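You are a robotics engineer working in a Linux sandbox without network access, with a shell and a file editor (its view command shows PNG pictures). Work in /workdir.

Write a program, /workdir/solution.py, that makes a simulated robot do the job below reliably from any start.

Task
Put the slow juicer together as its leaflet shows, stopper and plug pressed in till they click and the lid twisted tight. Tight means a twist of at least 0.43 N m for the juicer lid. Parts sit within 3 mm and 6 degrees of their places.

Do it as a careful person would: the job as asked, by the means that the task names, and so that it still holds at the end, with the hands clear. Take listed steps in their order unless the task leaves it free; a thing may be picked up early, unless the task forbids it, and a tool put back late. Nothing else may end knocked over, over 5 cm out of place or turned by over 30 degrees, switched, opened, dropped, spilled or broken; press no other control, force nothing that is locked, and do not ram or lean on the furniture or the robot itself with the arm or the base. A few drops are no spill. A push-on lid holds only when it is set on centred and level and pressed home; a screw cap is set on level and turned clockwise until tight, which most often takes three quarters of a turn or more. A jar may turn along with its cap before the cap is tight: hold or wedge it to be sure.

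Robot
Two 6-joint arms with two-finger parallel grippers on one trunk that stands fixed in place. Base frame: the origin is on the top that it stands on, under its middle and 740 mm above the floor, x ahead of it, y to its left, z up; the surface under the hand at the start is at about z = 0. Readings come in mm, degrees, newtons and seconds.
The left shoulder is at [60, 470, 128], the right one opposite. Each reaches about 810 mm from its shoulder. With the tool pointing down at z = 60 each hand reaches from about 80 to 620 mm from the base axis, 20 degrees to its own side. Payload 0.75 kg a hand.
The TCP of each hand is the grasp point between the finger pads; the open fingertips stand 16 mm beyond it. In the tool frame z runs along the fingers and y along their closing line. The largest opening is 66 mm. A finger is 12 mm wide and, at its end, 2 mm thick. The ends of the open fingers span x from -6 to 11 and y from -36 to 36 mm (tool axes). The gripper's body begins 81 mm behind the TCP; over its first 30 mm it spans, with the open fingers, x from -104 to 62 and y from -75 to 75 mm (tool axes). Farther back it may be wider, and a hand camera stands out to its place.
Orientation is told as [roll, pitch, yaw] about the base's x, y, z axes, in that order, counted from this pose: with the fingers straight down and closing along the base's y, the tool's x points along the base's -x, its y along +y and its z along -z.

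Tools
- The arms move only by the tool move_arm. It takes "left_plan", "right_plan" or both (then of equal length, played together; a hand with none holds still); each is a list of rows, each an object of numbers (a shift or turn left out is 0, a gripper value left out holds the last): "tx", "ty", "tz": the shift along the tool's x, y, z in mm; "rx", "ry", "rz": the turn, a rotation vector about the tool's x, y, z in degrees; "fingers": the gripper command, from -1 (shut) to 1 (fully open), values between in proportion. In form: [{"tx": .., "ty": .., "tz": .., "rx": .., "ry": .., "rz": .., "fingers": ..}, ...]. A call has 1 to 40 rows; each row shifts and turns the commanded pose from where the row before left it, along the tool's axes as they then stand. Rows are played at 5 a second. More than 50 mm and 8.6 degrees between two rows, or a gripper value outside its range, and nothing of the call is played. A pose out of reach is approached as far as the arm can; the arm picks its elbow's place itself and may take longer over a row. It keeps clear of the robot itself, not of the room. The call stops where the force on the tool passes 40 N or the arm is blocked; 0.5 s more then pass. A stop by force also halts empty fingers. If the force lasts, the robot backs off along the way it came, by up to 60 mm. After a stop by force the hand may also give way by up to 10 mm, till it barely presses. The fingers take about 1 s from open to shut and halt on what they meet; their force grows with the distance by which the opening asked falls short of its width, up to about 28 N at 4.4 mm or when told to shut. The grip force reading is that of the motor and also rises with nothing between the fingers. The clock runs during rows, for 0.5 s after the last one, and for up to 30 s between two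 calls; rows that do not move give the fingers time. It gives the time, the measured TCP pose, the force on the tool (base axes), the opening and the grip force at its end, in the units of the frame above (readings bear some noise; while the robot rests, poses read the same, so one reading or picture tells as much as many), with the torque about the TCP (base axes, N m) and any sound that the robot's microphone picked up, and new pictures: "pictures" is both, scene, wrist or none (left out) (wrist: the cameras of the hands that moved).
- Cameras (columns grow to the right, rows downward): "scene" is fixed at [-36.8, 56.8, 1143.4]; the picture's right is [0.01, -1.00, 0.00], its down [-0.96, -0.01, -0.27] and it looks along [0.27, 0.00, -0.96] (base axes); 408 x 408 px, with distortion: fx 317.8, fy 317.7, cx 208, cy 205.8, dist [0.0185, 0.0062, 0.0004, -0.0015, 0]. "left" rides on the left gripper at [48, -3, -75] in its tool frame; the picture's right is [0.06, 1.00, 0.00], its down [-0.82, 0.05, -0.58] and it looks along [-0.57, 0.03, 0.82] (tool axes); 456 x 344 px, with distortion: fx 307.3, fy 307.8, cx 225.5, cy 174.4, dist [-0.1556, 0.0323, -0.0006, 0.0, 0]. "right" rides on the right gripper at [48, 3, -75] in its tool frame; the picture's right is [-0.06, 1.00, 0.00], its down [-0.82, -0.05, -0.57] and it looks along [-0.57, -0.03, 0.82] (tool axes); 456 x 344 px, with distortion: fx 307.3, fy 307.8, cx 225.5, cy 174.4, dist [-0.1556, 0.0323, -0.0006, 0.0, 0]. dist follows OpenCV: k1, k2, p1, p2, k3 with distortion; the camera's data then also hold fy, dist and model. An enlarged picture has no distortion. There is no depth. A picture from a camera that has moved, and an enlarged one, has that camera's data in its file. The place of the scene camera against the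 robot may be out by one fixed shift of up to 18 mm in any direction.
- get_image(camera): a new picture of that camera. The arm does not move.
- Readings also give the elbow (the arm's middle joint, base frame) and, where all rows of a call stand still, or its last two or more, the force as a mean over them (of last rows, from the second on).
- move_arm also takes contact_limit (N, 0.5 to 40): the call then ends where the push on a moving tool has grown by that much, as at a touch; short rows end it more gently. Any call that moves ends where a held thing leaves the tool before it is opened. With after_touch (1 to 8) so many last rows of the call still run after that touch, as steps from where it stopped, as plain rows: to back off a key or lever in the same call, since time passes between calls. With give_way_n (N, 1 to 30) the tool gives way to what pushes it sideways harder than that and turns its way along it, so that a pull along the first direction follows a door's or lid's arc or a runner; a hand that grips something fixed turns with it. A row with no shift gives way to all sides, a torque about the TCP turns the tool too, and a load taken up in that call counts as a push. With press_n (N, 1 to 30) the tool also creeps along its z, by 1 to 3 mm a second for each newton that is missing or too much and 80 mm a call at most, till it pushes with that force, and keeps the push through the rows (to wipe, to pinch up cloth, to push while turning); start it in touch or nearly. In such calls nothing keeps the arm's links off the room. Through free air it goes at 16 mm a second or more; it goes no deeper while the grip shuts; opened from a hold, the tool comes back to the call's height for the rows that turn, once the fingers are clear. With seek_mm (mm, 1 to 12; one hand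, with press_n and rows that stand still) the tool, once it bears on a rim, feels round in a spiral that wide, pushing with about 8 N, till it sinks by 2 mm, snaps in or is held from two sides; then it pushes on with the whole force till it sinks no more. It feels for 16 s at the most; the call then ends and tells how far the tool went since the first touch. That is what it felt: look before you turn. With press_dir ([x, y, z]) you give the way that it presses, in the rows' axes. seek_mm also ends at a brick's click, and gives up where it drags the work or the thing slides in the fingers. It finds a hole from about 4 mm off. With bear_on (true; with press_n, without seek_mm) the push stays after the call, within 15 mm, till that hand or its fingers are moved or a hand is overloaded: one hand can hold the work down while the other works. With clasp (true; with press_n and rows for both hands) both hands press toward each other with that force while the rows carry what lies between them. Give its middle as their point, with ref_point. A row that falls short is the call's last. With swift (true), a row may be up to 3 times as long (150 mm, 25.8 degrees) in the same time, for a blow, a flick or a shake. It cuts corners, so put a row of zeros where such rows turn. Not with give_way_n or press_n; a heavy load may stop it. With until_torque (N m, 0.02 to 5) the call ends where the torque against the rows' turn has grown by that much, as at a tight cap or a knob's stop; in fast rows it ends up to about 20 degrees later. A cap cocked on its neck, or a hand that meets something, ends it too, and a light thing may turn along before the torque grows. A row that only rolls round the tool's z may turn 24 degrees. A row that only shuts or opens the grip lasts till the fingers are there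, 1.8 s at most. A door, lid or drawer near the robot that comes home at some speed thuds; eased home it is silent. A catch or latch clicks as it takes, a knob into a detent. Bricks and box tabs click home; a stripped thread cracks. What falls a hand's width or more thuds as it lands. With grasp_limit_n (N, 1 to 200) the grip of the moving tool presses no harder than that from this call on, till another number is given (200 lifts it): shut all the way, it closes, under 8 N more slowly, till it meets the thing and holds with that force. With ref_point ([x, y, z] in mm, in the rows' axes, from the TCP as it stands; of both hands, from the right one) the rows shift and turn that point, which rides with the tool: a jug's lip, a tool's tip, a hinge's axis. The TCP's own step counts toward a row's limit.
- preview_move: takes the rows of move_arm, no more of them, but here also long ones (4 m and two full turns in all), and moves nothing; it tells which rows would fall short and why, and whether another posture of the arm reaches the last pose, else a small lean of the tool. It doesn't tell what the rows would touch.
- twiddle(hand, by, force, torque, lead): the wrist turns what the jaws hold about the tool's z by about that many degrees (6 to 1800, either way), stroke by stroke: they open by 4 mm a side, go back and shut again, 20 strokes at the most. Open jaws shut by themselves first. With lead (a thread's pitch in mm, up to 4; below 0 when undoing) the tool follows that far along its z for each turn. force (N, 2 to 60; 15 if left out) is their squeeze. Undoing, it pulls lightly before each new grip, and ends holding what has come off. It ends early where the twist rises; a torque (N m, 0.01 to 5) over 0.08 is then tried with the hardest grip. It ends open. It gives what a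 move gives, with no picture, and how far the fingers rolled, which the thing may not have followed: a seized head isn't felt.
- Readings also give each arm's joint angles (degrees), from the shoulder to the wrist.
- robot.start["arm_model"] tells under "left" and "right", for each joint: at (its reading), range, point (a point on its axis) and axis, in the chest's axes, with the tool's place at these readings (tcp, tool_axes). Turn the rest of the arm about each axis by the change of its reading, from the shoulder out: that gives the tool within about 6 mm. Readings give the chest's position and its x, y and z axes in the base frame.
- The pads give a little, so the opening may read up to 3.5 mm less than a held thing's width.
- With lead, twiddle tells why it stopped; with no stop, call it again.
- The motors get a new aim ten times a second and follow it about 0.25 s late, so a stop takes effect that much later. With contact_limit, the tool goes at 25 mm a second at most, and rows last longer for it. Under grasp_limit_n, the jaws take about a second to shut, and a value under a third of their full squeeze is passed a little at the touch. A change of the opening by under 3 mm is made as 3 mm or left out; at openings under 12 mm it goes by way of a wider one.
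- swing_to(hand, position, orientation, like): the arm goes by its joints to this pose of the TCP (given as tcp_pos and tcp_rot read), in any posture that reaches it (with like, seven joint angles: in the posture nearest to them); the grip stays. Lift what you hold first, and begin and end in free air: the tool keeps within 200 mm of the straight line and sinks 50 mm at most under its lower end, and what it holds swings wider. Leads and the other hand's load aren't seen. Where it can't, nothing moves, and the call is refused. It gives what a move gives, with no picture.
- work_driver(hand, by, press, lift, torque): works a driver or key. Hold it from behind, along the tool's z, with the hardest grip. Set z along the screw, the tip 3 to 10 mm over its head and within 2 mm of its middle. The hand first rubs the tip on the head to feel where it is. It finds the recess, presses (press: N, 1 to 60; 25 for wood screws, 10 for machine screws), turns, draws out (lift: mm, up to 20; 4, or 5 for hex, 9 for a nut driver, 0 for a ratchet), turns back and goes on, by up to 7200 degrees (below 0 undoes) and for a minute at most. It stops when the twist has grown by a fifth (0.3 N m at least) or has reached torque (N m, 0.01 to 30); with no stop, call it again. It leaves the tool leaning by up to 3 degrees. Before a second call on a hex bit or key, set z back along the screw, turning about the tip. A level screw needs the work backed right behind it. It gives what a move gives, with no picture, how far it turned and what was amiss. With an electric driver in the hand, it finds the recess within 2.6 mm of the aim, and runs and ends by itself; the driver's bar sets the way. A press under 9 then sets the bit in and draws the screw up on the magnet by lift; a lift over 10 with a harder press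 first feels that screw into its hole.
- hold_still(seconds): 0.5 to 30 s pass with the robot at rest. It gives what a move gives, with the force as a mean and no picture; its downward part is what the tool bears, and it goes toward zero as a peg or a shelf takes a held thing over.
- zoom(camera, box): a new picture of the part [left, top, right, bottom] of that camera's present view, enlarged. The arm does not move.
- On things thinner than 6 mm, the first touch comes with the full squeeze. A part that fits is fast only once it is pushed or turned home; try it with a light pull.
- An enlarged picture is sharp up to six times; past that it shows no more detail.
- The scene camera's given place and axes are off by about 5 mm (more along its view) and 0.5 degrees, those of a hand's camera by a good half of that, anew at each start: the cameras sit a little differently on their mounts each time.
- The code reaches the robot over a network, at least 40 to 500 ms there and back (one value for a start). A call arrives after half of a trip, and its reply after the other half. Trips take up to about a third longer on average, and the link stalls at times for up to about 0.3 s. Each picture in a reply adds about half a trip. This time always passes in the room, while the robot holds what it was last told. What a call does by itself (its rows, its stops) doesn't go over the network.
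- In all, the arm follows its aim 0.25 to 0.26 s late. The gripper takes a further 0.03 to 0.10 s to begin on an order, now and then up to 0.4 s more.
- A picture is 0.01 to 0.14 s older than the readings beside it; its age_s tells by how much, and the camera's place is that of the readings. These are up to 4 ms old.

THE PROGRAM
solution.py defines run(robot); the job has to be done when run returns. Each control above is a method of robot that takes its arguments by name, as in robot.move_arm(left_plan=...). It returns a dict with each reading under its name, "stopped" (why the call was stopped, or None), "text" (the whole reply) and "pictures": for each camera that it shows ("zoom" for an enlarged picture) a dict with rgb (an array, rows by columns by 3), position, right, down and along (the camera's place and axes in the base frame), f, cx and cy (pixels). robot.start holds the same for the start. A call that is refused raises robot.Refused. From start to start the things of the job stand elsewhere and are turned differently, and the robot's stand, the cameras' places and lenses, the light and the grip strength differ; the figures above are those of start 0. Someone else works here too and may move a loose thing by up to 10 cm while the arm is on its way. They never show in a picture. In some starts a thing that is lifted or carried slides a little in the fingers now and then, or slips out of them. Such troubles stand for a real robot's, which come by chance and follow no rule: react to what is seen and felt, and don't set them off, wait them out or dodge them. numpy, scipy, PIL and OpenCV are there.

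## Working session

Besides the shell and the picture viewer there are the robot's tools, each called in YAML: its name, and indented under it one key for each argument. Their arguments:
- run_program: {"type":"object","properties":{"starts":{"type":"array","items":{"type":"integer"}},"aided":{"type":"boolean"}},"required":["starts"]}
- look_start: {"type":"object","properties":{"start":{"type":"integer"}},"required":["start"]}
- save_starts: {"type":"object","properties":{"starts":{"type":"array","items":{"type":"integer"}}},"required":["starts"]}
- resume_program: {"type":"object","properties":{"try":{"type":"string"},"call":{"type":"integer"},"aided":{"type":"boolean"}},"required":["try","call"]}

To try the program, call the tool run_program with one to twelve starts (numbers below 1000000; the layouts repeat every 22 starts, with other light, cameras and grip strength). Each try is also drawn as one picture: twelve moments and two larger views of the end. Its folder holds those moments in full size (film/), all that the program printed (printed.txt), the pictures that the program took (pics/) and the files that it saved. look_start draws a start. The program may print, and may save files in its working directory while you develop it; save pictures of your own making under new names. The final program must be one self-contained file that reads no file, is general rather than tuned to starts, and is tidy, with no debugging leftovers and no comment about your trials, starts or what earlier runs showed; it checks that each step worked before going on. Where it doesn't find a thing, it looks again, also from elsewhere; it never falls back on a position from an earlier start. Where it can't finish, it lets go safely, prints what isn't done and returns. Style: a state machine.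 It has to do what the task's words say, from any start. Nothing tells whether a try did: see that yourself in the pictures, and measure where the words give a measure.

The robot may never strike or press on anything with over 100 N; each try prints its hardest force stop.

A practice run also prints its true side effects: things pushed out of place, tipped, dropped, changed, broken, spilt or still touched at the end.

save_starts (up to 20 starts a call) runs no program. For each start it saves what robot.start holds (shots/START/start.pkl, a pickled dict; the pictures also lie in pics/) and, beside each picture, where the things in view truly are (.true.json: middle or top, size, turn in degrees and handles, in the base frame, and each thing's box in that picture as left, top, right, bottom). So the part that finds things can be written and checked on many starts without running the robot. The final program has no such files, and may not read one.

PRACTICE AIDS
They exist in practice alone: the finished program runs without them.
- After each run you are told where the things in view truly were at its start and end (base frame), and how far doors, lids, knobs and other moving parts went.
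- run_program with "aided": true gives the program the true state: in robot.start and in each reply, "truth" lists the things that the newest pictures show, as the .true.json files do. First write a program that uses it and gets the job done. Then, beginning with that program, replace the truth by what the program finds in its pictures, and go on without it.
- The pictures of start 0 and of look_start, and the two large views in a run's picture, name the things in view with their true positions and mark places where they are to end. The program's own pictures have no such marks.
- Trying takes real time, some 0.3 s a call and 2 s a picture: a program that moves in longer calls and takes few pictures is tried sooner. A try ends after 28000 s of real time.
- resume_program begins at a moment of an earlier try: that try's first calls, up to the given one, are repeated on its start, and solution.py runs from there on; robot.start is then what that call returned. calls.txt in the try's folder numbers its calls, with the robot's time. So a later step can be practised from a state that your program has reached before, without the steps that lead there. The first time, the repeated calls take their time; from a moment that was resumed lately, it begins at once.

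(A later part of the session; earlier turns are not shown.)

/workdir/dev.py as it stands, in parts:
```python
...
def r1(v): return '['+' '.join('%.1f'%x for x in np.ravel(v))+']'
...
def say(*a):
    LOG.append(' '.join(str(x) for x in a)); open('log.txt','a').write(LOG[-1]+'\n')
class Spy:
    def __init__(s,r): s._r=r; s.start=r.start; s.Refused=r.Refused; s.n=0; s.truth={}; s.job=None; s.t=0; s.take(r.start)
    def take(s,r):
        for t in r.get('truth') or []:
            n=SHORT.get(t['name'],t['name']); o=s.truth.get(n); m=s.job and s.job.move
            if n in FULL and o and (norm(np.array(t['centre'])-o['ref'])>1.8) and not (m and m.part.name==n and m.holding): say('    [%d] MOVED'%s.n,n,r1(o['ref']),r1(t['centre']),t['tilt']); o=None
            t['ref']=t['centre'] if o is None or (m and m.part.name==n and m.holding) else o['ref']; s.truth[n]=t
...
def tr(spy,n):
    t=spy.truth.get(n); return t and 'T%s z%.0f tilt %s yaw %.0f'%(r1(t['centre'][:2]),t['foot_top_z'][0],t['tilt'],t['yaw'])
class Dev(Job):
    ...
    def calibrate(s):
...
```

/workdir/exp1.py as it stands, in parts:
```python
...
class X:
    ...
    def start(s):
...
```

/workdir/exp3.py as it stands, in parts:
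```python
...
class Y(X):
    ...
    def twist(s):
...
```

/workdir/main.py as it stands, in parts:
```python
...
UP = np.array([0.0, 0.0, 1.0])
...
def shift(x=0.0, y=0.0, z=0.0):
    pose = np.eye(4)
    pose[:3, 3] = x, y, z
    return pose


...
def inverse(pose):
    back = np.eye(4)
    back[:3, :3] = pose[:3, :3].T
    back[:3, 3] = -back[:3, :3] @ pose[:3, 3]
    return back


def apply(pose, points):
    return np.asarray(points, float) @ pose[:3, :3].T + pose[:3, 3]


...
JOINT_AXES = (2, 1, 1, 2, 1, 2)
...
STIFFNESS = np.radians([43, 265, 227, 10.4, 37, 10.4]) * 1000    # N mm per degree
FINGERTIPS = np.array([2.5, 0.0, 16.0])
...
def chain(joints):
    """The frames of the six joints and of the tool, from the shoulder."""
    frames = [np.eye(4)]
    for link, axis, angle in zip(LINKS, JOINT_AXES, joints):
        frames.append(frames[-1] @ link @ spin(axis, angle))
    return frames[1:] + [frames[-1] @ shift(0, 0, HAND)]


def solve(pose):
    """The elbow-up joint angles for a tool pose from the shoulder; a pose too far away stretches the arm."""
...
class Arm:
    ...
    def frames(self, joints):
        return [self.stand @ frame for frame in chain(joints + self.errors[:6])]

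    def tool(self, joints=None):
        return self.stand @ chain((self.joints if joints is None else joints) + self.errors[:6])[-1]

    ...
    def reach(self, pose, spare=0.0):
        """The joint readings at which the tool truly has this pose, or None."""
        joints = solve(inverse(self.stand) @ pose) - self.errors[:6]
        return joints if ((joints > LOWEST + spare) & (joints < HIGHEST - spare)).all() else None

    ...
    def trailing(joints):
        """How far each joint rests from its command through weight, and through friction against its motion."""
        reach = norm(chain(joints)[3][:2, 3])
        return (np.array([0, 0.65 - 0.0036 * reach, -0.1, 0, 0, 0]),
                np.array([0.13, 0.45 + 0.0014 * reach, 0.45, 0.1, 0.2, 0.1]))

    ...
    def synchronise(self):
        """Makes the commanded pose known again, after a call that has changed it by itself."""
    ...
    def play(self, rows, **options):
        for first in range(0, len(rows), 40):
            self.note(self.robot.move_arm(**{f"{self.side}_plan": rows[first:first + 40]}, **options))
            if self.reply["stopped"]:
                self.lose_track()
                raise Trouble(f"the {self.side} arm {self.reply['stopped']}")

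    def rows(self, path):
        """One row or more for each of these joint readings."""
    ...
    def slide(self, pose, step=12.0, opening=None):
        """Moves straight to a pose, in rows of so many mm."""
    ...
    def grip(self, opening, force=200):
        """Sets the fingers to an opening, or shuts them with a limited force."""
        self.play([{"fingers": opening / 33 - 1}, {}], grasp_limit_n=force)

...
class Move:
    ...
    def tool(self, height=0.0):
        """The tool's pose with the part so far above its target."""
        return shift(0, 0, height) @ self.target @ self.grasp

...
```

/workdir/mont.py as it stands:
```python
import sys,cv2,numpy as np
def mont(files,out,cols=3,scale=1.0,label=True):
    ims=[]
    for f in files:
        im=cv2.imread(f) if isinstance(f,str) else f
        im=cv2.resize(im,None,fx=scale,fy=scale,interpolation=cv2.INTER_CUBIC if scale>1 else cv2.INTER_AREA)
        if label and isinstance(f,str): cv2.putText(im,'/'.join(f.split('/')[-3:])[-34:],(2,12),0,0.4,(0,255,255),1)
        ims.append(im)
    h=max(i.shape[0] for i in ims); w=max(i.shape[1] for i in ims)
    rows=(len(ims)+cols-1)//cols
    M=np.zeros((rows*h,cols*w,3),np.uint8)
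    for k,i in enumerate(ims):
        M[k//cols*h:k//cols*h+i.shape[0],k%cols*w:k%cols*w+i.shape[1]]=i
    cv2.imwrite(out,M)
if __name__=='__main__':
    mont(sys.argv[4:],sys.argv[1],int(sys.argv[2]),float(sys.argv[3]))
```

```bash
cd /workdir; ls runs/017_start0 | head -100 | tr '\n' ' '; wc runs/017_start*/log.txt; cat runs/017_start0/log.txt | cut -c1-260
```

```text
calls.txt d001_pulpcup_look.jpg d002_pulpcup_hold.jpg d003_pulpcup_hold.jpg d004_pulpcup_look.jpg d005_juicecup_look.jpg d006_juicecup_hold.jpg d007_juicecup_hold.jpg d008_juicecup_look.jpg d009_juicecup_look.jpg d010_sieve_look.jpg d011_sieve_hold.jpg d012_sieve_hold.jpg d013_sieve_look.jpg d014_drum_look.jpg d015_drum_hold.jpg d016_drum_hold.jpg d017_drum_look.jpg d018_stopper_look.jpg d019_stopper_hold.jpg d020_stopper_hold.jpg d021_spouts.jpg d022_stopper_look.jpg d023_plug_look.jpg d024_plug_hold.jpg d025_plug_hold.jpg d026_spouts.jpg d027_plug_look.jpg d028_sieve_look.jpg d029_seal_look.jpg d030_seal_hold.jpg d031_seal_hold.jpg d032_seal_look.jpg d033_cage_look.jpg d034_cage_hold.jpg d035_cage_hold.jpg d036_cage_look.jpg d037_strainer_look.jpg d038_strainer_hold.jpg d039_strainer_hold.jpg d040_strainer_look.jpg d041_auger_look.jpg d042_auger_hold.jpg d043_auger_hold.jpg d044_auger_look.jpg d045_lid_look.jpg d046_lid_hold.jpg d047_lid_hold.jpg d048_lid_look.jpg d049_hopper_look.jpg d050_hopper_look.jpg film film.png log.txt p001.pkl p002.pkl p003.pkl p004.pkl p005.pkl p006.pkl p007.pkl p008.pkl p009.pkl p010.pkl p011.pkl p012.pkl p013.pkl p014.pkl p015.pkl p016.pkl p017.pkl p018.pkl p019.pkl p020.pkl p022.pkl p023.pkl p024.pkl p025.pkl p027.pkl p028.pkl p029.pkl p030.pkl p031.pkl p032.pkl p033.pkl p034.pkl p035.pkl p036.pkl p037.pkl p038.pkl p039.pkl p040.pkl p041.pkl p042.pkl p043.pkl p044.pkl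 p045.pkl p046.pkl p047.pkl p048.pkl   162  2476 12290 runs/017_start0/log.txt
  114  1764  8776 runs/017_start1/log.txt
  108  2094 10381 runs/017_start2/log.txt
  114  1725  8487 runs/017_start3/log.txt
  113  1735  8567 runs/017_start5/log.txt
  611  9794 48501 total
 > survey call 0
 > calibrate call 5
== pulp cup right lean 0 cost 0.0  call 5 t 12 real 8
  look pulp cup sup 0.83 seen 0.48 [4.5 -6.3 0.3] tilt 0.3 T[373.0 -517.0] z0 tilt 0 yaw -116
   [16] come_down [0.4 -0.0 -0.7] P -9 -8 -7 -7 -7 -5 -5
    [17] MOVED pulp cup [373.0 -517.0 35.0] [372.0 -519.0 35.0] 0
  hold sup 0.88 seen 0.23 k 1.00 n 1 [0.0 -1.8 -0.1 1.9 -0.3 -1.3] open 2.1 tilt 1.8 at [364.4 -522.1 25.1] T[370.0 -520.0] z23 tilt 2 yaw -115
  hold sup 0.92 seen 0.23 k 1.00 n 1 [-0.0 -0.0 -0.0 0.2 0.1 -0.0] open 2.1 tilt 0.7 at [315.9 -202.8 33.7] T[317.0 -203.0] z33 tilt 1 yaw -61
   [27] come_down  0.4 foot [-0.1 0.6 0.4] tilt 0.1 [2.8 2.1 5.1] 2.1 P -5 -6 -6 -7 -6
  look pulp cup sup 0.92 seen 0.41 [-0.8 0.9 -0.3] tilt 0.1 T[319.0 -202.0] z12 tilt 0 yaw -61
== juice cup right lean 10 cost 0.4  call 32 t 51 real 37
  look juice cup sup 0.91 seen 0.44 [6.8 -2.8 -0.6] tilt 0.3 T[201.0 -329.0] z0 tilt 0 yaw 66
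   [43] come_down [0.4 -0.5 -1.1] P -10 -15 -19 -9 -11 -12 -13
  hold sup 0.95 seen 0.24 k 1.00 n 1 [-0.1 1.8 0.0 -0.7 -0.2 -0.2] open 2.4 tilt 0.9 at [196.2 -327.2 26.3] T[200.0 -329.0] z26 tilt 1 yaw 66
  hold sup 0.81 seen 0.25 k 1.00 n 1 [0.3 0.3 2.1 -2.0 -0.5 2.1] open 2.1 tilt 2.7 at [318.9 58.8 30.6] T[319.0 60.0] z29 tilt 2 yaw 120
   [64] come_down  0.5 foot [-0.0 0.7 0.5] tilt 0.8 [5.0 6.3 4.3] 2.1 P -21 -20 -18 -14 -11 -8 -7 -6
  look juice cup sup 0.84 seen 0.47 [-0.4 1.6 -0.9] tilt 0.4 T[319.0 62.0] z12 tilt 0 yaw 123
== juice cup left lean 0 cost 0.0  call 69 t 100 real 74
  look juice cup sup 0.95 seen 0.54 [-0.6 -1.6 -0.2] tilt 0.3 T[319.0 62.0] z12 tilt 0 yaw 123
== sieve left lean 0 cost 0.3  call 73 t 118 real 84
  look sieve sup 0.93 seen 0.40 [10.4 -3.9 -0.3] tilt 0.1 T[182.0 53.0] z0 tilt 0 yaw 157
   [84] come_down [-0.4 0.4 -0.4] P -5 -3 -1 -1 -4 -3 -3
    [85] MOVED sieve [182.0 53.0 12.0] [180.0 53.0 14.0] 4
  hold sup 0.96 seen 0.28 k 0.70 n 5 [-0.2 -0.5 4.7 1.6 -0.2 -1.3] open 6.0 tilt 1.5 at [181.9 56.1 18.5] T[179.0 55.0] z18 tilt 2 yaw 159
  hold sup 0.92 seen 0.29 k 0.70 n 5 [-0.9 0.0 -0.7 -0.1 0.0 -2.0] open 6.0 tilt 0.5 at [320.0 64.4 102.5] T[317.0 64.0] z102 tilt 1 yaw -180
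   [97] come_down  0.2 foot [-0.2 0.1 0.2] tilt 0.6 [1.7 -1.2 4.3] 6.0 P -5 -4 -4 -4 -5
  look sieve sup 0.91 seen 0.50 [-0.3 0.3 -0.5] tilt 0.9 T[318.0 63.0] z68 tilt 0 yaw 178
== drum left lean 20 cost 1.1  call 102 t 157 real 122
  look drum sup 0.79 seen 0.46 [11.8 -6.2 -0.9] tilt 0.4 T[475.0 190.0] z0 tilt 0 yaw -90
   [113] come_down [-0.3 -0.2 0.4] P -2 -4 -4 -4 -5 -2 -2
  hold sup 0.78 seen 0.18 k 1.00 n 1 [0.2 -0.1 -0.1 0.5 -0.4 0.4] open 3.3 tilt 0.8 at [474.1 190.1 18.9] T[471.0 191.0] z19 tilt 1 yaw -91
  hold sup 0.68 seen 0.20 k 1.00 n 1 [-1.0 -0.2 0.9 0.4 0.0 0.8] open 3.3 tilt 1.5 at [320.0 -68.9 146.8] T[320.0 -69.0] z144 tilt 2 yaw -91
   [136] come_down  0.1 foot [0.3 -0.1 0.1] tilt 0.6 [8.3 -17.9 0.4] 3.3 P -27 -26 -26 -23 -23 -24 -24 -24 -23 -24 -22 -22 -22 -21
  look drum sup 0.60 seen 0.28 [0.5 0.8 -1.3] tilt 0.3 T[320.0 -70.0] z105 tilt 0 yaw -89
== stopper left lean 10 cost 0.3  call 141 t 209 real 167
  look stopper sup 0.91 seen 0.72 [11.8 -3.1 -0.6] tilt 0.0 T[136.0 168.0] z0 tilt 0 yaw 76
   [151] come_down [-0.3 -0.3 -0.2] P -8 -7 -6 -8 -8 -7
  hold sup 0.78 seen 0.47 k 1.00 n 3 [-0.6 -0.4 1.3 -0.7 -0.4 0.2] open 17.7 tilt 1.0 at [139.3 170.9 23.1] T[136.0 170.0] z25 tilt 1 yaw 76
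  hold sup 0.75 seen 0.47 k 1.00 n 3 [0.0 0.2 1.0 1.1 0.1 -0.3] open 17.7 tilt 1.7 at [320.7 9.1 159.3] T[320.0 10.0] z161 tilt 2 yaw 57
     spouts sup 0.41 seen 0.73 [0.6 0.9] yaw 0.4 T[320.0 -70.0] z105 tilt 0 yaw -89
   [170] come_down  0.2 foot [-0.9 -1.1 0.2] tilt 1.8 [7.0 -14.4 6.8] 18.3 P -29 -27 -24 -24 -21 -19 -14 -11 -9
    [171] snap None
   [171] bear_down (8,) 1.8 foot [-0.7 -1.4 -1.6] tilt 1.9 [9.7 -19.0 21.5] 18.3 P 
 > click call 175
  look stopper sup 0.81 seen 0.72 [-1.1 -0.8 -1.1] tilt 0.1 T[319.0 9.0] z119 tilt 0 yaw 56
== plug right lean 0 cost 0.0  call 176 t 257 real 214
  look plug sup 0.84 seen 0.61 [7.5 -1.5 -1.6] tilt 0.1 T[163.0 -227.0] z0 tilt 0 yaw 69
   [186] come_down [0.5 0.0 -0.8] P -8 -4 -4 -9 -11
  hold sup 0.79 seen 0.50 k 0.93 n 3 [0.5 -0.4 -1.3 -0.1 0.5 -0.1] open 25.5 tilt 1.1 at [161.2 -226.6 26.9] T[163.0 -229.0] z27 tilt 1 yaw 69
  hold sup 0.69 seen 0.51 k 0.93 n 3 [0.2 -0.0 -0.5 0.1 -0.3 -0.2] open 25.5 tilt 0.3 at [319.7 -149.7 166.0] T[321.0 -150.0] z165 tilt 0 yaw 90
     spouts sup 0.73 seen 0.37 [0.5 2.4] yaw 0.5 T[320.0 -69.0] z105 tilt 0 yaw -89
    [208] snap None
   [210] come_down  0.8 foot [1.3 -0.3 0.8] tilt 1.4 [5.5 0.4 24.4] 26.4 P -12 -10 -8 -6 -5 -5 -4 -0 4 5 8
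 > click call 214
  look plug sup 0.78 seen 0.62 [1.1 0.0 -1.1] tilt 0.4 T[322.0 -148.0] z119 tilt 0 yaw 89
== sieve left lean 0 cost 1.1  call 215 t 317 real 276
  look sieve sup 0.85 seen 0.38 [-0.3 0.5 -0.8] tilt 1.0 T[318.0 63.0] z68 tilt 0 yaw 178
== seal right lean 10 cost 1.7  call 218 t 332 real 286
  look seal sup 0.84 seen 0.73 [7.8 -2.5 -0.1] tilt 0.2 T[165.0 -175.0] z0 tilt 0 yaw 178
   [228] come_down [0.1 0.2 -0.4] P -11 -13 -8 -9 -11
  hold sup 0.76 seen 0.56 k 0.86 n 4 [-0.5 -0.8 0.0 -0.7 -1.5 -0.2] open 19.8 tilt 0.9 at [166.9 -175.5 26.7] T[168.0 -178.0] z27 tilt 0 yaw 180
  hold sup 0.71 seen 0.56 k 0.86 n 4 [-0.1 -0.1 0.2 -0.5 0.7 0.1] open 19.8 tilt 1.2 at [321.9 -68.9 155.3] T[322.0 -69.0] z155 tilt 2 yaw 167
   [250] come_down  0.2 foot [1.0 0.4 0.2] tilt 1.1 [3.4 3.2 11.6] 22.8 P -22 -20 -17 -16 -12 -9 -6 -2 1
 > push_seal call 254
    [269] MOVED seal [321.0 -69.0 138.0] [320.0 -69.0 136.0] 0
    [271] MOVED seal [320.0 -69.0 136.0] [320.0 -69.0 134.0] 1
    [272] MOVED seal [320.0 -69.0 134.0] [320.0 -69.0 131.0] 1
    [273] MOVED seal [320.0 -69.0 131.0] [320.0 -69.0 127.0] 1
    [275] MOVED seal [320.0 -69.0 127.0] [320.0 -69.0 124.0] 0
    [276] MOVED seal [320.0 -69.0 124.0] [320.0 -69.0 121.0] 0
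    [277] MOVED seal [320.0 -69.0 121.0] [320.0 -69.0 115.0] 0
   [278] come_down [0.5 0.7 2.0] P -26 -25 -24 -21 -19 -14 -12 -7 -5 -1 2 5 8 7 10
   [279] sink [0.6 0.7 2.0] P 12
   [280] bear_down (14,) -0.0 tips [0.1 -1.7 -10.9] [-0.4 0.0 18.1]
  look seal sup 0.86 seen 0.49 [0.2 -1.4 -0.9] tilt 1.1 T[320.0 -69.0] z110 tilt 0 yaw 169
== cage right lean 0 cost 4.0  call 285 t 430 real 395
  look cage sup 0.88 seen 0.28 [6.0 -5.1 -0.7] tilt 0.1 T[381.0 -342.0] z0 tilt 0 yaw -76
   [294] come_down [0.6 0.5 -1.3] P -11 -10 -14 -12 -14
  hold sup 0.90 seen 0.12 k 1.00 n 1 [-0.0 0.2 -0.4 0.1 -0.1 0.2] open 3.9 tilt 0.3 at [379.1 -341.1 27.9] T[382.0 -340.0] z28 tilt 0 yaw -76
  hold sup 0.90 seen 0.12 k 1.00 n 1 [-0.0 -0.0 0.1 0.0 -0.0 0.1] open 3.9 tilt 0.6 at [323.2 -67.5 171.9] T[323.0 -67.0] z172 tilt 1 yaw -30
   [319] come_down  -0.2 foot [-0.7 0.1 -0.2] tilt 0.9 [13.3 16.9 6.6] 3.9 P -32 -32 -31 -31 -31 -32 -31 -29 -29 -30 -31 -27 -27 -26 -26 -26 -26 -24
  look cage sup 0.87 seen 0.24 [-0.9 -0.8 -1.0] tilt 0.1 T[320.0 -68.0] z110 tilt 0 yaw -31
== strainer right lean 10 cost 3.9  call 324 t 483 real 450
  look strainer sup 0.89 seen 0.38 [10.1 -6.0 -0.5] tilt 0.2 T[469.0 -19.0] z0 tilt 0 yaw -74
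   [335] come_down [-0.7 0.7 -3.1] P -24 -23 -24 -23 -23 -21 -20
    [336] MOVED strainer [469.0 -19.0 33.0] [467.0 -20.0 33.0] 0
  hold sup 0.80 seen 0.14 k 1.00 n 1 [0.4 0.1 0.2 2.3 0.8 -3.6] open 3.3 tilt 3.0 at [469.6 -24.9 27.9] T[468.0 -21.0] z27 tilt 2 yaw -70
  hold sup 0.89 seen 0.15 k 1.00 n 1 [-0.1 -0.1 -1.0 -0.5 -1.2 0.2] open 3.3 tilt 0.5 at [322.9 -67.4 182.3] T[323.0 -68.0] z182 tilt 0 yaw -60
   [366] come_down  -0.0 foot [0.5 -0.4 -0.0] tilt 1.2 [8.4 7.5 10.3] 3.3 P -26 -25 -25 -23 -23 -24 -24 -24 -24 -24 -24 -24 -23 -23 -22 -22 -20 -19 -17 -16 -14 -11
    [368] MOVED cage [320.0 -68.0 138.0] [321.0 -71.0 139.0] 1
  look strainer sup 0.89 seen 0.27 [0.0 -2.4 -0.7] tilt 0.2 T[320.0 -70.0] z110 tilt 0 yaw -58
== auger right lean 0 cost 0.1  call 371 t 544 real 520
  look auger sup 0.85 seen 0.64 [6.5 -7.5 -0.7] tilt 0.6 T[530.0 -404.0] z0 tilt 0 yaw 69
   [380] come_down [0.3 0.2 0.2] P -23 -15 -8 -9 -9
  hold sup 0.85 seen 0.40 k 1.00 n 1 [0.4 -0.0 0.4 -0.0 0.7 0.0] open 12.9 tilt 1.3 at [526.5 -407.3 25.3] T[531.0 -404.0] z26 tilt 1 yaw 69
  hold sup 0.81 seen 0.38 k 1.00 n 1 [0.2 0.1 -0.8 0.1 -1.0 0.1] open 12.9 tilt 0.2 at [322.2 -67.2 189.0] T[322.0 -67.0] z191 tilt 0 yaw 120
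   [415] come_down  13.2 foot [1.0 1.0 13.2] tilt 4.4 [8.6 8.9 25.3] 12.9 P -28 -30 -31 -30 -30 -31 -31 -33 -30 -29 -28 -30 -29 -28 -27 -23 -17 -15 -12 -4 -0 -0 3 8
   [416] bear_down (6, 6) 0.1 foot [0.7 0.5 13.1] tilt 4.2 [0.9 2.9 15.3] 12.9 P 
   [417] bear_down (6, 6) 0.2 foot [-0.5 -1.5 12.9] tilt 3.7 [-6.5 -7.9 7.4] 12.9 P 
   [418] bear_down (6, 6) 0.7 foot [-0.7 -3.0 12.2] tilt 3.4 [-4.0 -2.9 9.5] 12.9 P 
   [419] bear_down (6, 6) 5.0 foot [-0.8 -2.9 7.2] tilt 2.7 [-1.2 0.2 6.5] 12.9 P 
   [421] sink  -0.5 foot [-0.1 -1.3 -0.5] tilt 0.5 [-14.0 -21.6 -7.6] 12.9 P -3
  look auger sup 0.90 seen 0.63 [-0.5 -1.4 -2.1] tilt 0.8 T[320.0 -70.0] z119 tilt 0 yaw 143
== lid left lean 30 cost 2.8  call 426 t 616 real 636
  look lid sup 0.55 seen 0.79 [13.3 -4.5 0.3] tilt 0.1 T[327.0 261.0] z0 tilt 0 yaw -6
   [440] come_down [-0.4 -0.3 -0.7] P -18 -15 -13 -15 -15 -14 -15 -12 -15
  hold sup 0.52 seen 0.71 k 1.00 n 2 [0.2 0.0 0.1 -0.0 0.0 0.0] open 42.9 tilt 1.1 at [331.4 261.7 22.4] T[328.0 261.0] z20 tilt 1 yaw -6
  hold sup 0.50 seen 0.70 k 1.00 n 2 [0.7 -0.0 1.6 0.2 0.1 -0.2] open 42.6 tilt 1.7 at [319.7 -67.7 163.1] T[320.0 -69.0] z161 tilt 2 yaw -65
    [460] MOVED cage [321.0 -71.0 139.0] [319.0 -69.0 138.0] 0
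    [471] MOVED plug [322.0 -148.0 130.0] [320.0 -148.0 131.0] 0
   [484] come_down  1.1 foot [2.7 -7.5 1.1] tilt 5.6 [6.8 -14.0 24.7] 42.0 P -28 -26 -26 -24 -25 -26 -25 -22 -20 -16 -13 -13 -10 -9 -9 -8 -7 -7 -7 -7 -6 -6 -4 -3 -2 0 0 2 3 5 6
 > tighten call 488
   [499] come_down [-0.2 0.6 0.4] P -33 -32 -28 -31 -26 -28 -30
    [505] MOVED stopper [319.0 9.0 130.0] [322.0 8.0 130.0] 0
    [505] MOVED lid [320.0 -70.0 194.0] [320.0 -70.0 192.0] 0
    [505] None the arm has no room for the strokes
    [505] twiddle ['fingers rolled: 153.0', 'strokes: 5', 'stopped: the arm has no room for the strokes'] [-0.21, 0.29, 0.14]
    [506] None the arm has no room for the strokes
    [506] twiddle ['fingers rolled: 7.0', 'strokes: 3', 'stopped: the arm has no room for the strokes'] [-0.01, -0.15, 0.13]
    [507] MOVED plug [320.0 -148.0 131.0] [318.0 -150.0 130.0] 0
    [507] None the arm has no room for the strokes
    [507] twiddle ['fingers rolled: 52.0', 'strokes: 4', 'stopped: the arm has no room for the strokes'] [-0.27, 0.14, 0.61]
  look lid sup 0.44 seen 0.78 [-1.2 -3.8 -0.7] tilt 0.1 T[320.0 -71.0] z145 tilt 0 yaw 109
== hopper right lean 10 cost 0.3  call 513 t 837 real 1003
  look hopper sup 0.90 seen 0.41 [8.3 -6.5 -0.0] tilt 0.2 T[469.0 -199.0] z0 tilt 0 yaw -90
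   [521] come_down [-1.0 -0.7 0.5] P -5 -5 -4 -4
 TROUBLE carry the fingers don't hold the hopper
 > recover call 524
 > survey call 524
    [525] MOVED hopper [467.0 -202.0 43.0] [306.0 -803.0 264.0] 10
== hopper right lean 10 cost 0.3  call 526 t 865 real 1024
    [527] MOVED hopper [306.0 -803.0 264.0] [287.0 -761.0 22.0] 174
    [527] thud None
  look hopper sup 0.27 seen 0.36 [3.7 0.3 -1.4] tilt 2.7 T[287.0 -761.0] z-1 tilt 174 yaw 50
 TROUBLE approach the hopper is not where it was
 > recover call 528
 > survey call 528
 TROUBLE choose no arm can take the hopper
 > recover call 529
 > survey call 529
 TROUBLE choose no arm can take the hopper
 > recover call 530
 > survey call 530
 TROUBLE choose no arm can take the hopper
 > recover call 531
 > survey call 531
 TROUBLE choose no arm can take the hopper
END t 867 real 1179 calls 533
   base T[320.0 -70.0] z0 tilt 0 yaw -90
   pulp cup T[319.0 -202.0] z12 tilt 0 yaw -61
   juice cup T[319.0 62.0] z12 tilt 0 yaw 123
   sieve T[318.0 63.0] z68 tilt 0 yaw 178
   drum T[320.0 -71.0] z105 tilt 0 yaw -91
   stopper T[322.0 7.0] z119 tilt 0 yaw 54
   plug T[318.0 -150.0] z119 tilt 0 yaw 86
   seal T[320.0 -69.0] z111 tilt 1 yaw 169
   cage T[319.0 -70.0] z110 tilt 0 yaw -33
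   strainer T[320.0 -70.0] z110 tilt 0 yaw -59
   auger T[320.0 -70.0] z120 tilt 1 yaw 143
   lid T[320.0 -71.0] z145 tilt 0 yaw 109
   hopper T[287.0 -761.0] z-1 tilt 174 yaw 50
   pusher T[142.0 -114.0] z0 tilt 0 yaw 36
```

```bash
cd /workdir; sed -n 500,530p runs/017_start0/calls.txt | cut -c1-330; ls runs/017_start0 | tail -12; cat runs/017_start0/printed.txt | tail -30
```

```text
500 733.9 s move_arm
501 734.9 s move_arm
502 735.9 s move_arm
503 736.9 s move_arm
504 737.9 s move_arm
505 768.6 s twiddle
506 794.8 s twiddle
507 830.5 s twiddle
508 831.3 s swing_to
509 832.5 s move_arm
510 833.9 s move_arm
511 835.7 s move_arm
512 837.2 s move_arm
513 837.3 s get_image
514 845.1 s move_arm
515 845.2 s get_image
516 846.8 s move_arm
517 848.0 s move_arm
518 849.2 s move_arm
519 850.4 s move_arm
520 851.5 s move_arm
521 853.0 s move_arm
522 853.9 s move_arm
523 855.3 s move_arm
524 857.5 s move_arm
525 864.8 s move_arm
526 864.8 s get_image
527 867.3 s move_arm
528 867.4 s get_image
529 867.7 s get_image
530 892.5 s get_image
p042.pkl
p043.pkl
p044.pkl
p045.pkl
p046.pkl
p047.pkl
p048.pkl
p049.pkl
p050.pkl
pics
printed.txt
solution.py
carry: the fingers don't hold the hopper
approach: the hopper is not where it was
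choose: no arm can take the hopper
choose: no arm can take the hopper
choose: no arm can take the hopper
choose: no arm can take the hopper
```

```bash
cd /workdir; for s in 1 3 5; do echo "--- $s"; awk '/== seal/{f=1} f' runs/017_start$s/log.txt | cut -c1-230 | head -32; done
```

```text
--- 1
== seal left lean 20 cost 3.4  call 208 t 336 real 302
  look seal sup 0.75 seen 0.71 [1.2 -1.7 -0.5] tilt 0.2 T[49.0 126.0] z0 tilt 0 yaw -8
   [218] come_down [0.1 0.3 0.2] P -4 -3 -5 -4 -3
  hold sup 0.79 seen 0.53 k 0.86 n 4 [-0.5 0.7 -0.2 -0.8 -1.0 -0.8] open 19.5 tilt 0.5 at [50.7 127.5 28.3] T[51.0 127.0] z29 tilt 1 yaw -10
  hold sup 0.74 seen 0.54 k 0.86 n 4 [-0.1 0.1 0.2 0.0 -0.7 -0.1] open 19.5 tilt 0.3 at [322.1 -66.2 155.4] T[322.0 -65.0] z155 tilt 2 yaw 86
   [239] come_down  -0.9 foot [-0.3 0.4 -0.9] tilt 1.4 [10.1 -21.2 7.9] 22.6 P -19 -20 -20 -20 -17 -14 -14 -13 -12 -11 -10 -7
 > push_seal call 243
    [255] MOVED seal [320.0 -69.0 136.0] [320.0 -70.0 134.0] 0
    [256] MOVED seal [320.0 -70.0 134.0] [320.0 -69.0 132.0] 1
    [257] MOVED seal [320.0 -69.0 132.0] [320.0 -69.0 130.0] 1
    [258] MOVED seal [320.0 -69.0 130.0] [320.0 -69.0 126.0] 1
    [260] MOVED seal [320.0 -69.0 126.0] [320.0 -69.0 119.0] 1
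    [261] MOVED seal [320.0 -69.0 119.0] [320.0 -69.0 115.0] 0
   [263] come_down [-0.1 0.6 1.1] P -25 -24 -22 -21 -18 -17 -14 -10 -6 -3 -0 3 7 5 6 7
   [265] sink [-0.1 0.6 1.1] P 8 10
   [266] bear_down (14,) 0.0 tips [-0.2 -0.1 -11.9] [9.2 15.3 30.2]
    [267] None stopped in row 3 (right hand): the force on the tool passed its limit at 69 N (the readings are from after the stop); the commanded pose is now the measured one
 TROUBLE push_seal the right arm stopped in row 3 (right hand): the force on the tool passed its limit at 69 N (the readings are from after the stop); the commanded pose is now the measured one
 > recover call 267
 > survey call 267
== seal right lean 0 cost 1.6  call 270 t 449 real 423
  look seal sup 0.88 seen 0.47 [1.1 -2.1 0.0] tilt 1.5 T[320.0 -69.0] z110 tilt 0 yaw 83
   [280] come_down [-0.0 -0.2 -1.7] P -25 -22 -18 -13 -9 -7
    [281] MOVED drum [319.0 -71.0 131.0] [321.0 -70.0 130.0] 0
    [281] MOVED stopper [320.0 8.0 130.0] [322.0 8.0 130.0] 0
    [281] MOVED plug [318.0 -150.0 130.0] [320.0 -149.0 130.0] 0
    [282] None stopped in row 6 (right hand): the held thing left the tool; the commanded pose is now the measured one
 TROUBLE grasp the right arm stopped in row 6 (right hand): the held thing left the tool; the commanded pose is now the measured one
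 > recover call 282
    [284] None stopped in row 5 (right hand): the held thing left the tool; the commanded pose is now the measured one
 TROUBLE recover the right arm stopped in row 5 (right hand): the held thing left the tool; the commanded pose is now the measured one
 > recover call 284
--- 3
== seal right lean 0 cost 1.3  call 236 t 408 real 365
  look seal sup 0.77 seen 0.74 [5.0 -1.1 -0.5] tilt 0.3 T[118.0 -92.0] z0 tilt 0 yaw 66
   [245] come_down [0.3 0.6 0.6] P -3 -4 -5 -6
  hold sup 0.84 seen 0.60 k 0.86 n 4 [0.5 -0.8 -1.1 0.0 -2.2 0.2] open 20.5 tilt 1.4 at [119.1 -93.8 26.5] T[119.0 -95.0] z26 tilt 0 yaw 66
  hold sup 0.76 seen 0.62 k 0.86 n 4 [0.1 -0.1 -0.4 0.1 -0.4 0.2] open 20.5 tilt 0.4 at [321.9 -68.5 157.8] T[322.0 -68.0] z156 tilt 3 yaw 45
   [264] come_down  0.4 foot [1.1 -0.3 0.4] tilt 1.9 [8.6 9.4 8.7] 23.0 P -23 -22 -19 -18 -16 -11 -8 -7
 > push_seal call 268
    [277] MOVED seal [321.0 -67.0 138.0] [321.0 -68.0 136.0] 31
   [280] come_down [0.7 0.6 24.3] P -23 -21 -20 -13 -11 -6 -2 0 4 10
   [281] sink [0.6 0.5 24.0] P 17
   [282] sink [0.6 0.5 23.9] P 21
    [283] None stopped in row 3 (right hand): the force on the tool passed its limit at 40 N (the readings are from after the stop); the commanded pose is now the measured one
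 TROUBLE push_seal the right arm stopped in row 3 (right hand): the force on the tool passed its limit at 40 N (the readings are from after the stop); the commanded pose is now the measured one
 > recover call 283
 > survey call 283
    [285] None stopped in row 2 (right hand): the held thing left the tool; the commanded pose is now the measured one
 TROUBLE survey the right arm stopped in row 2 (right hand): the held thing left the tool; the commanded pose is now the measured one
 > recover call 285
 > survey call 285
== seal right lean 0 cost 0.3  call 288 t 508 real 474
  look seal sup 0.53 seen 0.57 [6.2 -3.4 1.9] tilt 2.9 T[321.0 -68.0] z125 tilt 34 yaw 55
   [298] come_down [0.2 -0.3 -1.6] P -21 -19 -18 -14 -10 -8
    [300] None stopped in row 6 (right hand): the held thing left the tool; the commanded pose is now the measured one
 TROUBLE grasp the right arm stopped in row 6 (right hand): the held thing left the tool; the commanded pose is now the measured one
 > recover call 300
 TROUBLE carry the fingers don't hold the seal
 > recover call 302
 > survey call 302
== seal right lean 0 cost 0.3  call 304 t 545 real 502
  look seal sup 0.49 seen 0.61 [3.8 -1.0 3.3] tilt 1.4 T[321.0 -67.0] z124 tilt 45 yaw 47
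 TROUBLE approach the seal is not where it was
 > recover call 306
--- 5
== seal right lean 0 cost 1.3  call 237 t 394 real 352
  look seal sup 0.78 seen 0.75 [-3.5 0.3 -0.1] tilt 0.2 T[445.0 -127.0] z0 tilt 0 yaw -67
   [248] come_down [-0.4 0.3 -0.4] P -4 -4 -2 -5 -4
  hold sup 0.78 seen 0.59 k 0.86 n 4 [-0.0 1.2 0.4 0.3 -1.6 1.0] open 20.2 tilt 0.8 at [442.9 -128.2 21.8] T[442.0 -128.0] z22 tilt 1 yaw -65
  hold sup 0.76 seen 0.59 k 0.86 n 4 [0.1 0.2 -0.3 -0.2 -0.5 0.8] open 20.0 tilt 0.3 at [282.6 -52.5 154.3] T[282.0 -52.0] z154 tilt 2 yaw -40
   [261] come_down  -0.2 foot [-0.4 0.5 -0.2] tilt 0.1 [3.5 10.2 13.7] 22.7 P -1 -1 -2 -2 -3 -1 1
 > push_seal call 265
   [277] come_down [-0.8 -0.2 21.8] P -20 -19 -18 -16 -13 -8 -3 1 5 12
    [278] MOVED seal [284.0 -51.0 136.0] [285.0 -51.0 134.0] 1
   [278] sink [-0.7 -0.1 20.9] P 16
    [279] MOVED seal [285.0 -51.0 134.0] [285.0 -51.0 132.0] 0
    [280] MOVED seal [285.0 -51.0 132.0] [285.0 -51.0 130.0] 0
    [281] MOVED seal [285.0 -51.0 130.0] [285.0 -51.0 126.0] 0
    [282] MOVED seal [285.0 -51.0 126.0] [285.0 -51.0 124.0] 0
    [283] MOVED seal [285.0 -51.0 124.0] [285.0 -51.0 122.0] 0
    [284] None stopped in row 3 (right hand): the force on the tool passed its limit at 40 N (the readings are from after the stop); the commanded pose is now the measured one
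 TROUBLE push_seal the right arm stopped in row 3 (right hand): the force on the tool passed its limit at 40 N (the readings are from after the stop); the commanded pose is now the measured one
 > recover call 284
 > survey call 284
== seal right lean 0 cost 1.7  call 287 t 481 real 444
  look seal sup 0.77 seen 0.46 [-3.6 0.5 -1.2] tilt 1.7 T[285.0 -51.0] z117 tilt 0 yaw -34
   [297] come_down [0.1 -1.1 -0.6] P 19 23 26 27 28 -22 -19 -18 -14 -9 -4
    [299] None stopped in row 6 (right hand): the held thing left the tool; the commanded pose is now the measured one
 TROUBLE grasp the right arm stopped in row 6 (right hand): the held thing left the tool; the commanded pose is now the measured one
 > recover call 299
 TROUBLE carry the fingers don't hold the seal
 > recover call 301
 > survey call 301
== seal right lean 0 cost 1.6  call 303 t 516 real 469
  look seal sup 0.89 seen 0.52 [-3.0 0.1 -1.1] tilt 1.2 T[284.0 -51.0] z117 tilt 1 yaw -35
   [313] come_down [-0.1 0.0 0.4] P -21 -18 -17 -13 -8 -4
    [315] None stopped in row 6 (right hand): the held thing left the tool; the commanded pose is now the measured one
```

```bash
cd /workdir; awk '/== stopper/{f=1} f' runs/017_start2/log.txt | cut -c1-230 | head -42
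```

```text
== stopper right lean 10 cost 6.7  call 190 t 389 real 305
  look stopper sup 0.98 seen 0.61 [4.8 -3.8 -1.4] tilt 0.1 T[498.0 -106.0] z0 tilt 0 yaw 148
   [197] come_down [-0.8 0.0 -2.4] P -5 -11
  hold sup 0.91 seen 0.46 k 0.93 n 3 [0.2 -0.8 -0.9 1.0 0.1 0.0] open 17.6 tilt 1.5 at [497.0 -108.9 24.3] T[497.0 -108.0] z24 tilt 2 yaw 148
  hold sup 0.77 seen 0.46 k 0.93 n 3 [-0.1 -0.1 0.1 0.4 -0.1 -0.3] open 17.6 tilt 0.6 at [370.3 6.4 160.1] T[371.0 7.0] z161 tilt 1 yaw 104
     spouts sup 0.36 seen 0.62 [-1.2 -1.0] yaw 0.0 T[370.0 -70.0] z105 tilt 0 yaw -89
   [227] come_down  0.8 foot [0.6 0.5 0.8] tilt 3.0 [7.8 9.5 23.1] 18.4 P -20 -20 -22 -21 -19 -17 -12 -12 -10 -8 -4 -4 -3 -3 -3 1 2 2 3 4 4 6
   [228] bear_down (8,) -0.1 foot [0.5 -0.3 0.9] tilt 2.8 [0.4 3.5 14.0] 18.4 P 
   [229] bear_down (12,) 0.1 foot [0.2 -1.8 0.8] tilt 2.7 [-3.0 0.5 15.6] 18.1 P 
    [230] None stopped in row 3 (right hand): the force on the tool passed its limit at 40 N (the readings are from after the stop); the commanded pose is now the measured one
 TROUBLE release the right arm stopped in row 3 (right hand): the force on the tool passed its limit at 40 N (the readings are from after the stop); the commanded pose is now the measured one
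 > recover call 230
  hold sup 0.91 seen 0.44 k 1.00 n 3 [-0.4 -0.1 0.9 0.0 0.2 -0.0] open 18.4 tilt 2.5 at [369.2 5.5 143.7] T[369.0 6.0] z145 tilt 2 yaw 104
  hold sup 0.83 seen 0.44 k 1.00 n 3 [-0.1 -0.0 0.1 0.1 0.2 0.0] open 18.4 tilt 0.3 at [371.6 5.5 168.1] T[372.0 6.0] z170 tilt 1 yaw 103
     spouts sup 0.34 seen 0.69 [-0.6 -0.5] yaw -0.5 T[370.0 -71.0] z105 tilt 0 yaw -90
   [256] come_down  0.6 foot [-0.3 -0.3 0.6] tilt 2.1 [5.5 7.8 5.8] 18.4 P -24 -23 -22 -19 -19 -18 -17 -15 -12 -8 -4 -4
   [257] bear_down (8,) 0.9 foot [-0.3 -0.6 -0.3] tilt 2.1 [10.3 16.8 21.1] 18.1 P 
   [258] bear_down (12,) -0.0 foot [-0.1 -0.7 -0.3] tilt 2.3 [10.5 16.9 25.7] 18.1 P 
    [259] None stopped in row 3 (right hand): the force on the tool passed its limit at 40 N (the readings are from after the stop); the commanded pose is now the measured one
 TROUBLE release the right arm stopped in row 3 (right hand): the force on the tool passed its limit at 40 N (the readings are from after the stop); the commanded pose is now the measured one
 > recover call 259
  hold sup 0.84 seen 0.47 k 1.00 n 3 [0.1 0.0 -0.1 -0.0 -0.4 0.0] open 18.4 tilt 2.0 at [369.3 6.1 144.8] T[369.0 7.0] z146 tilt 2 yaw 103
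  hold sup 0.82 seen 0.41 k 1.00 n 3 [-0.0 -0.1 0.1 0.1 0.4 0.0] open 18.4 tilt 0.4 at [368.2 4.7 162.3] T[369.0 6.0] z164 tilt 1 yaw 103
     spouts sup 0.41 seen 0.67 [-0.5 -0.4] yaw -0.3 T[369.0 -71.0] z105 tilt 0 yaw -90
   [282] come_down  0.5 foot [0.3 -0.2 0.5] tilt 1.3 [7.4 10.4 7.2] 18.4 P -17 -18 -19 -20 -19 -19 -15 -12 -10 -5 -6
   [283] bear_down (8,) 0.9 foot [0.3 -1.0 -0.4] tilt 1.3 [8.9 12.8 20.2] 18.1 P 
   [284] bear_down (12,) -0.0 foot [-0.0 -1.5 -0.4] tilt 1.5 [5.7 11.4 21.8] 18.1 P 
   [285] bear_down (16,) -0.1 foot [0.1 -1.6 -0.4] tilt 2.0 [1.6 6.5 21.3] 18.1 P 
    [286] None stopped in row 3 (right hand): the force on the tool passed its limit at 40 N (the readings are from after the stop); the commanded pose is now the measured one
 TROUBLE release the right arm stopped in row 3 (right hand): the force on the tool passed its limit at 40 N (the readings are from after the stop); the commanded pose is now the measured one
 > recover call 286
  hold sup 0.88 seen 0.42 k 1.00 n 3 [0.1 0.1 -0.0 -0.3 0.1 -0.1] open 18.4 tilt 2.6 at [369.5 5.3 145.3] T[369.0 6.0] z147 tilt 2 yaw 104
  hold sup 0.80 seen 0.46 k 1.00 n 3 [0.0 -0.1 -0.1 0.5 0.1 0.1] open 18.4 tilt 1.0 at [369.9 5.7 163.5] T[371.0 7.0] z165 tilt 1 yaw 103
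     spouts sup 0.40 seen 0.69 [-1.7 -1.5] yaw 0.9 T[370.0 -71.0] z105 tilt 0 yaw -90
   [302] come_down  -0.3 foot [0.1 -0.0 -0.3] tilt 1.0 [15.3 19.3 9.7] 18.4 P -19 -22 -19 -20 -20 -16 -15 -14 -15
   [303] bear_down (8,) 0.2 foot [0.4 -0.5 -0.5] tilt 1.0 [3.0 9.1 17.1] 18.4 P 
   [304] bear_down (12,) 0.1 foot [0.5 -0.7 -0.6] tilt 1.1 [8.2 15.5 22.8] 18.4 P 
   [305] bear_down (16,) -0.2 foot [0.9 -0.9 -0.4] tilt 1.4 [8.8 18.5 27.3] 18.4 P 
    [306] None stopped in row 2 (right hand): the force on the tool passed its limit at 40 N (the readings are from after the stop); the commanded pose is now the measured one
 TROUBLE release the right arm stopped in row 2 (right hand): the force on the tool passed its limit at 40 N (the readings are from after the stop); the commanded pose is now the measured one
 > recover call 306
  hold sup 0.83 seen 0.44 k 1.00 n 3 [0.0 -0.0 -0.1 -0.0 -0.3 -0.0] open 18.4 tilt 1.5 at [367.6 4.9 145.4] T[368.0 6.0] z147 tilt 1 yaw 103
```

```bash
cd /workdir
cat > exp4.py <<'E'
from dev import *
def setup(robot):
    spy=Spy(robot); job=spy.job=Dev(spy); job.off=np.zeros(3)
    st=robot.start; key='/workdir/tmp/cal2_%s.pkl'%'_'.join('%.0f'%v for v in robot.get_image(camera='scene')['pictures']['scene']['position'])
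    c=pickle.load(open(key,'rb'))
    for a,e in zip(job.arms,c['errors']): a.calibrate(e)
    job.base=c['base']; job.off=c['base'][:3,3]-c['true']
    return spy,job
def have(arm):
    F=np.array(arm.reply[arm.side+'_force']); M=1000*np.array(arm.reply[arm.side+'_wrist_torque'])
    fr=[arm.shoulder@f for f in chain(arm.joints)]
    return -np.array([f[:3,a]@(np.cross(arm.reading[:3,3]-f[:3,3],F)+M) for f,a in zip(fr,JOINT_AXES)])/STIFFNESS
def lead(arm): return solve(inverse(arm.shoulder)@arm.command)-arm.joints
def r2(v): return '['+' '.join('%.2f'%x for x in np.ravel(v))+']'
def show(arm,tag=''): say(tag,'lead',r2(lead(arm)),'have',r2(have(arm)),'sag',r2((lead(arm)-have(arm))[1:3]),r2(arm.trailing(arm.joints)[0][1]),'F',r1(arm.reply[arm.side+'_force']),'tips',r1(apply(arm.tool(),FINGERTIPS)))
def press(arm,point,force):
    spot=apply(arm.tool(),point); bias=(lead(arm)-have(arm)-arm.trailing(arm.joints)[0])*(0,1,1,0,0,0)
    arm.trim=bias+np.array([f[:3,a]@np.cross(spot-f[:3,3],-force*UP) for f,a in zip(arm.frames(arm.joints),JOINT_AXES)])/STIFFNESS
    arm.aim=arm.reach(shift(0,0,spot[2]-apply(arm.hold,point)[2])@arm.hold,-4); arm.slack=np.zeros(6)
    arm.play(arm.rows([arm.aim])+[{},{}])
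def run(robot):
    spy,job=setup(robot); arm=job.arms[0]
    arm.hold=arm.tool(); arm.synchronise(); show(arm,'sync'); say([k for k in arm.reply])
    for f in (5,10,14,17,20,23,26,29,32,35):
        press(arm,(2.5,0,28),f); show(arm,f)
        if 'snap' in arm.sounds: break
    press(arm,(2.5,0,28),0); show(arm,0); say(tr(spy,'stopper')); spy.get_image(camera='right'); say(tr(spy,'stopper'))
    arm.grip(36)
    for dz in (10,10,10,-5,-5,-5,-5,10):
        arm.trim=np.zeros(6); arm.slide(shift(0,0,dz)@arm.tool(arm.aim)); show(arm,'dz %d'%dz)
E
cat > solution.py <<'E'
import sys; sys.path.insert(0,'/workdir')
from exp4 import run
E
cat dbg.py | head -40
```

```text
from main import *
import pickle,glob
from mont import mont
np.set_printoptions(suppress=True,precision=2,linewidth=200)
FULL={'base':'juicer base','pulp cup':'pulp cup','juice cup':'juice cup','sieve':'foam sieve','drum':'juicer drum','stopper':'drip stopper','plug':'pulp plug','seal':'shaft seal','cage':'wiper cage','strainer':'juice strainer','auger':'juicer auger','lid':'juicer lid','hopper':'feed hopper','pusher':'food pusher'}
def tpose(t): return standing(t['centre'][0],t['centre'][1],0,t['yaw'])
def draw(pic,items,blockers=(),k=2,edges=False,text=''):
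    im=(255*(pic.rgb[...,::-1]/255.)**.75).astype(np.uint8)
    if edges: im[pic.edge_distance.min(0)==0]=(255,128,0)
    im=cv2.resize(im,None,fx=k,fy=k)
    for shape,pose,col in items:
        P,_=outline(pic,shape,pose,blockers)
        if len(P):
            for u in pic.project(apply(pose,P)): cv2.circle(im,(int(round((u[0]+.5)*k-.5)),int(round((u[1]+.5)*k-.5))),1,col,-1)
    cv2.putText(im,text,(3,im.shape[0]-6),0,.28*k,(0,255,255),1)
    return im
```

resume_program:
  try: "017_start2"
  call: 256
  aided: true

```text
start 2: the program crashed; ended at 483 s after 0 calls; force stops 1, the hardest at 40 N; side effects: sj drum is still touched; sj stopper is still touched; picture: runs/018_start2/film.png
truly, at the start (base frame, mm): juicer base middle [370.0, -70.0, 69.0], turned -90.0 degrees; juice cup middle [185.0, -383.0, 35.0], turned 1.0 degrees; pulp cup middle [291.0, -330.0, 35.0], turned 14.0 degrees; foam sieve middle [221.0, -174.0, 12.0], turned -157.0 degrees; juicer drum middle [525.0, 190.0, 25.0], turned -90.0 degrees; shaft seal middle [518.0, -45.0, 5.0], turned -54.0 degrees; wiper cage middle [457.0, -325.0, 28.0], turned -94.0 degrees; juice strainer middle [636.0, -415.0, 33.0], turned 118.0 degrees; juicer auger middle [493.0, -447.0, 35.0], turned -176.0 degrees; feed hopper middle [525.0, -200.0, 18.0], turned -90.0 degrees; food pusher middle [104.0, 69.0, 40.0], turned -53.0 degrees; drip stopper middle [498.0, -106.0, 11.0], turned 148.0 degrees; pulp plug middle [237.0, -11.0, 11.0], turned -87.0 degrees; juicer lid middle [346.0, 214.0, 46.0], turned 169.0 degrees; locking bone middle [285.0, 480.0, 11.0], turned -90.0 degrees; puzzle slider middle [375.0, 480.0, 14.0], turned -90.0 degrees
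truly, at the end (base frame, mm): juicer base middle [370.0, -70.0, 69.0], turned -90.0 degrees; juice cup middle [370.0, 63.0, 47.0], turned 87.0 degrees; pulp cup middle [369.0, -202.0, 47.0], turned 15.0 degrees; foam sieve middle [370.0, 63.0, 80.0], turned -113.0 degrees; juicer drum middle [369.0, -70.0, 130.0], turned -91.0 degrees; shaft seal middle [518.0, -45.0, 5.0], turned -54.0 degrees; wiper cage middle [457.0, -325.0, 28.0], turned -94.0 degrees; juice strainer middle [636.0, -415.0, 33.0], turned 118.0 degrees; juicer auger middle [493.0, -447.0, 35.0], turned -176.0 degrees; feed hopper middle [525.0, -200.0, 18.0], turned -90.0 degrees; food pusher middle [104.0, 69.0, 40.0], turned -53.0 degrees; drip stopper middle [370.0, 8.0, 132.0], turned 103.0 degrees; pulp plug middle [237.0, -11.0, 11.0], turned -87.0 degrees; juicer lid middle [346.0, 214.0, 46.0], turned 169.0 degrees; puzzle board middle [360.0, 810.0, 33.0], turned -90.0 degrees; juicer leaflet middle [684.0, -70.0, 133.0], turned -90.0 degrees
Traceback (most recent call last):
  File "/workdir/exp4.py", line 22, in run
    spy,job=setup(robot); arm=job.arms[0]
            ~~~~~^^^^^^^
  File "/workdir/exp4.py", line 3, in setup
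    spy=Spy(robot); job=spy.job=Dev(spy); job.off=np.zeros(3)
                                ~~~^^^^^
  File "/workdir/main.py", line 1016, in __init__
    self.arms = [Arm(robot, "right"), Arm(robot, "left")]
                 ~~~^^^^^^^^^^^^^^^^
  File "/workdir/main.py", line 548, in __init__
    self.mount = inverse(self.reading) @ camera_pose(robot.start["pictures"][side])
                                                     ~~~~~~~~~~~~~~~~~~~~~~~^^^^^^
KeyError: 'right'
```

```bash
cd /workdir; python - <<'E'
s=open('dev.py').read()
s=s.replace("""s.job=None; s.t=0; s.take(r.start)
""","""s.job=None; s.t=0; s.take(r.start); s.fill()
    def fill(s):
        s.start=dict(s.start); s.start['pictures']=dict(s.start.get('pictures') or {})
        for c in('scene','left','right'):
            if c not in s.start['pictures']: s.start['pictures'][c]=s.get_image(camera=c)['pictures'][c]
""")
open('dev.py','w').write(s)
E
sed -i "s/robot.get_image(camera='scene')\['pictures'\]/spy.start['pictures']/" exp4.py
```

```text
(no output)
```

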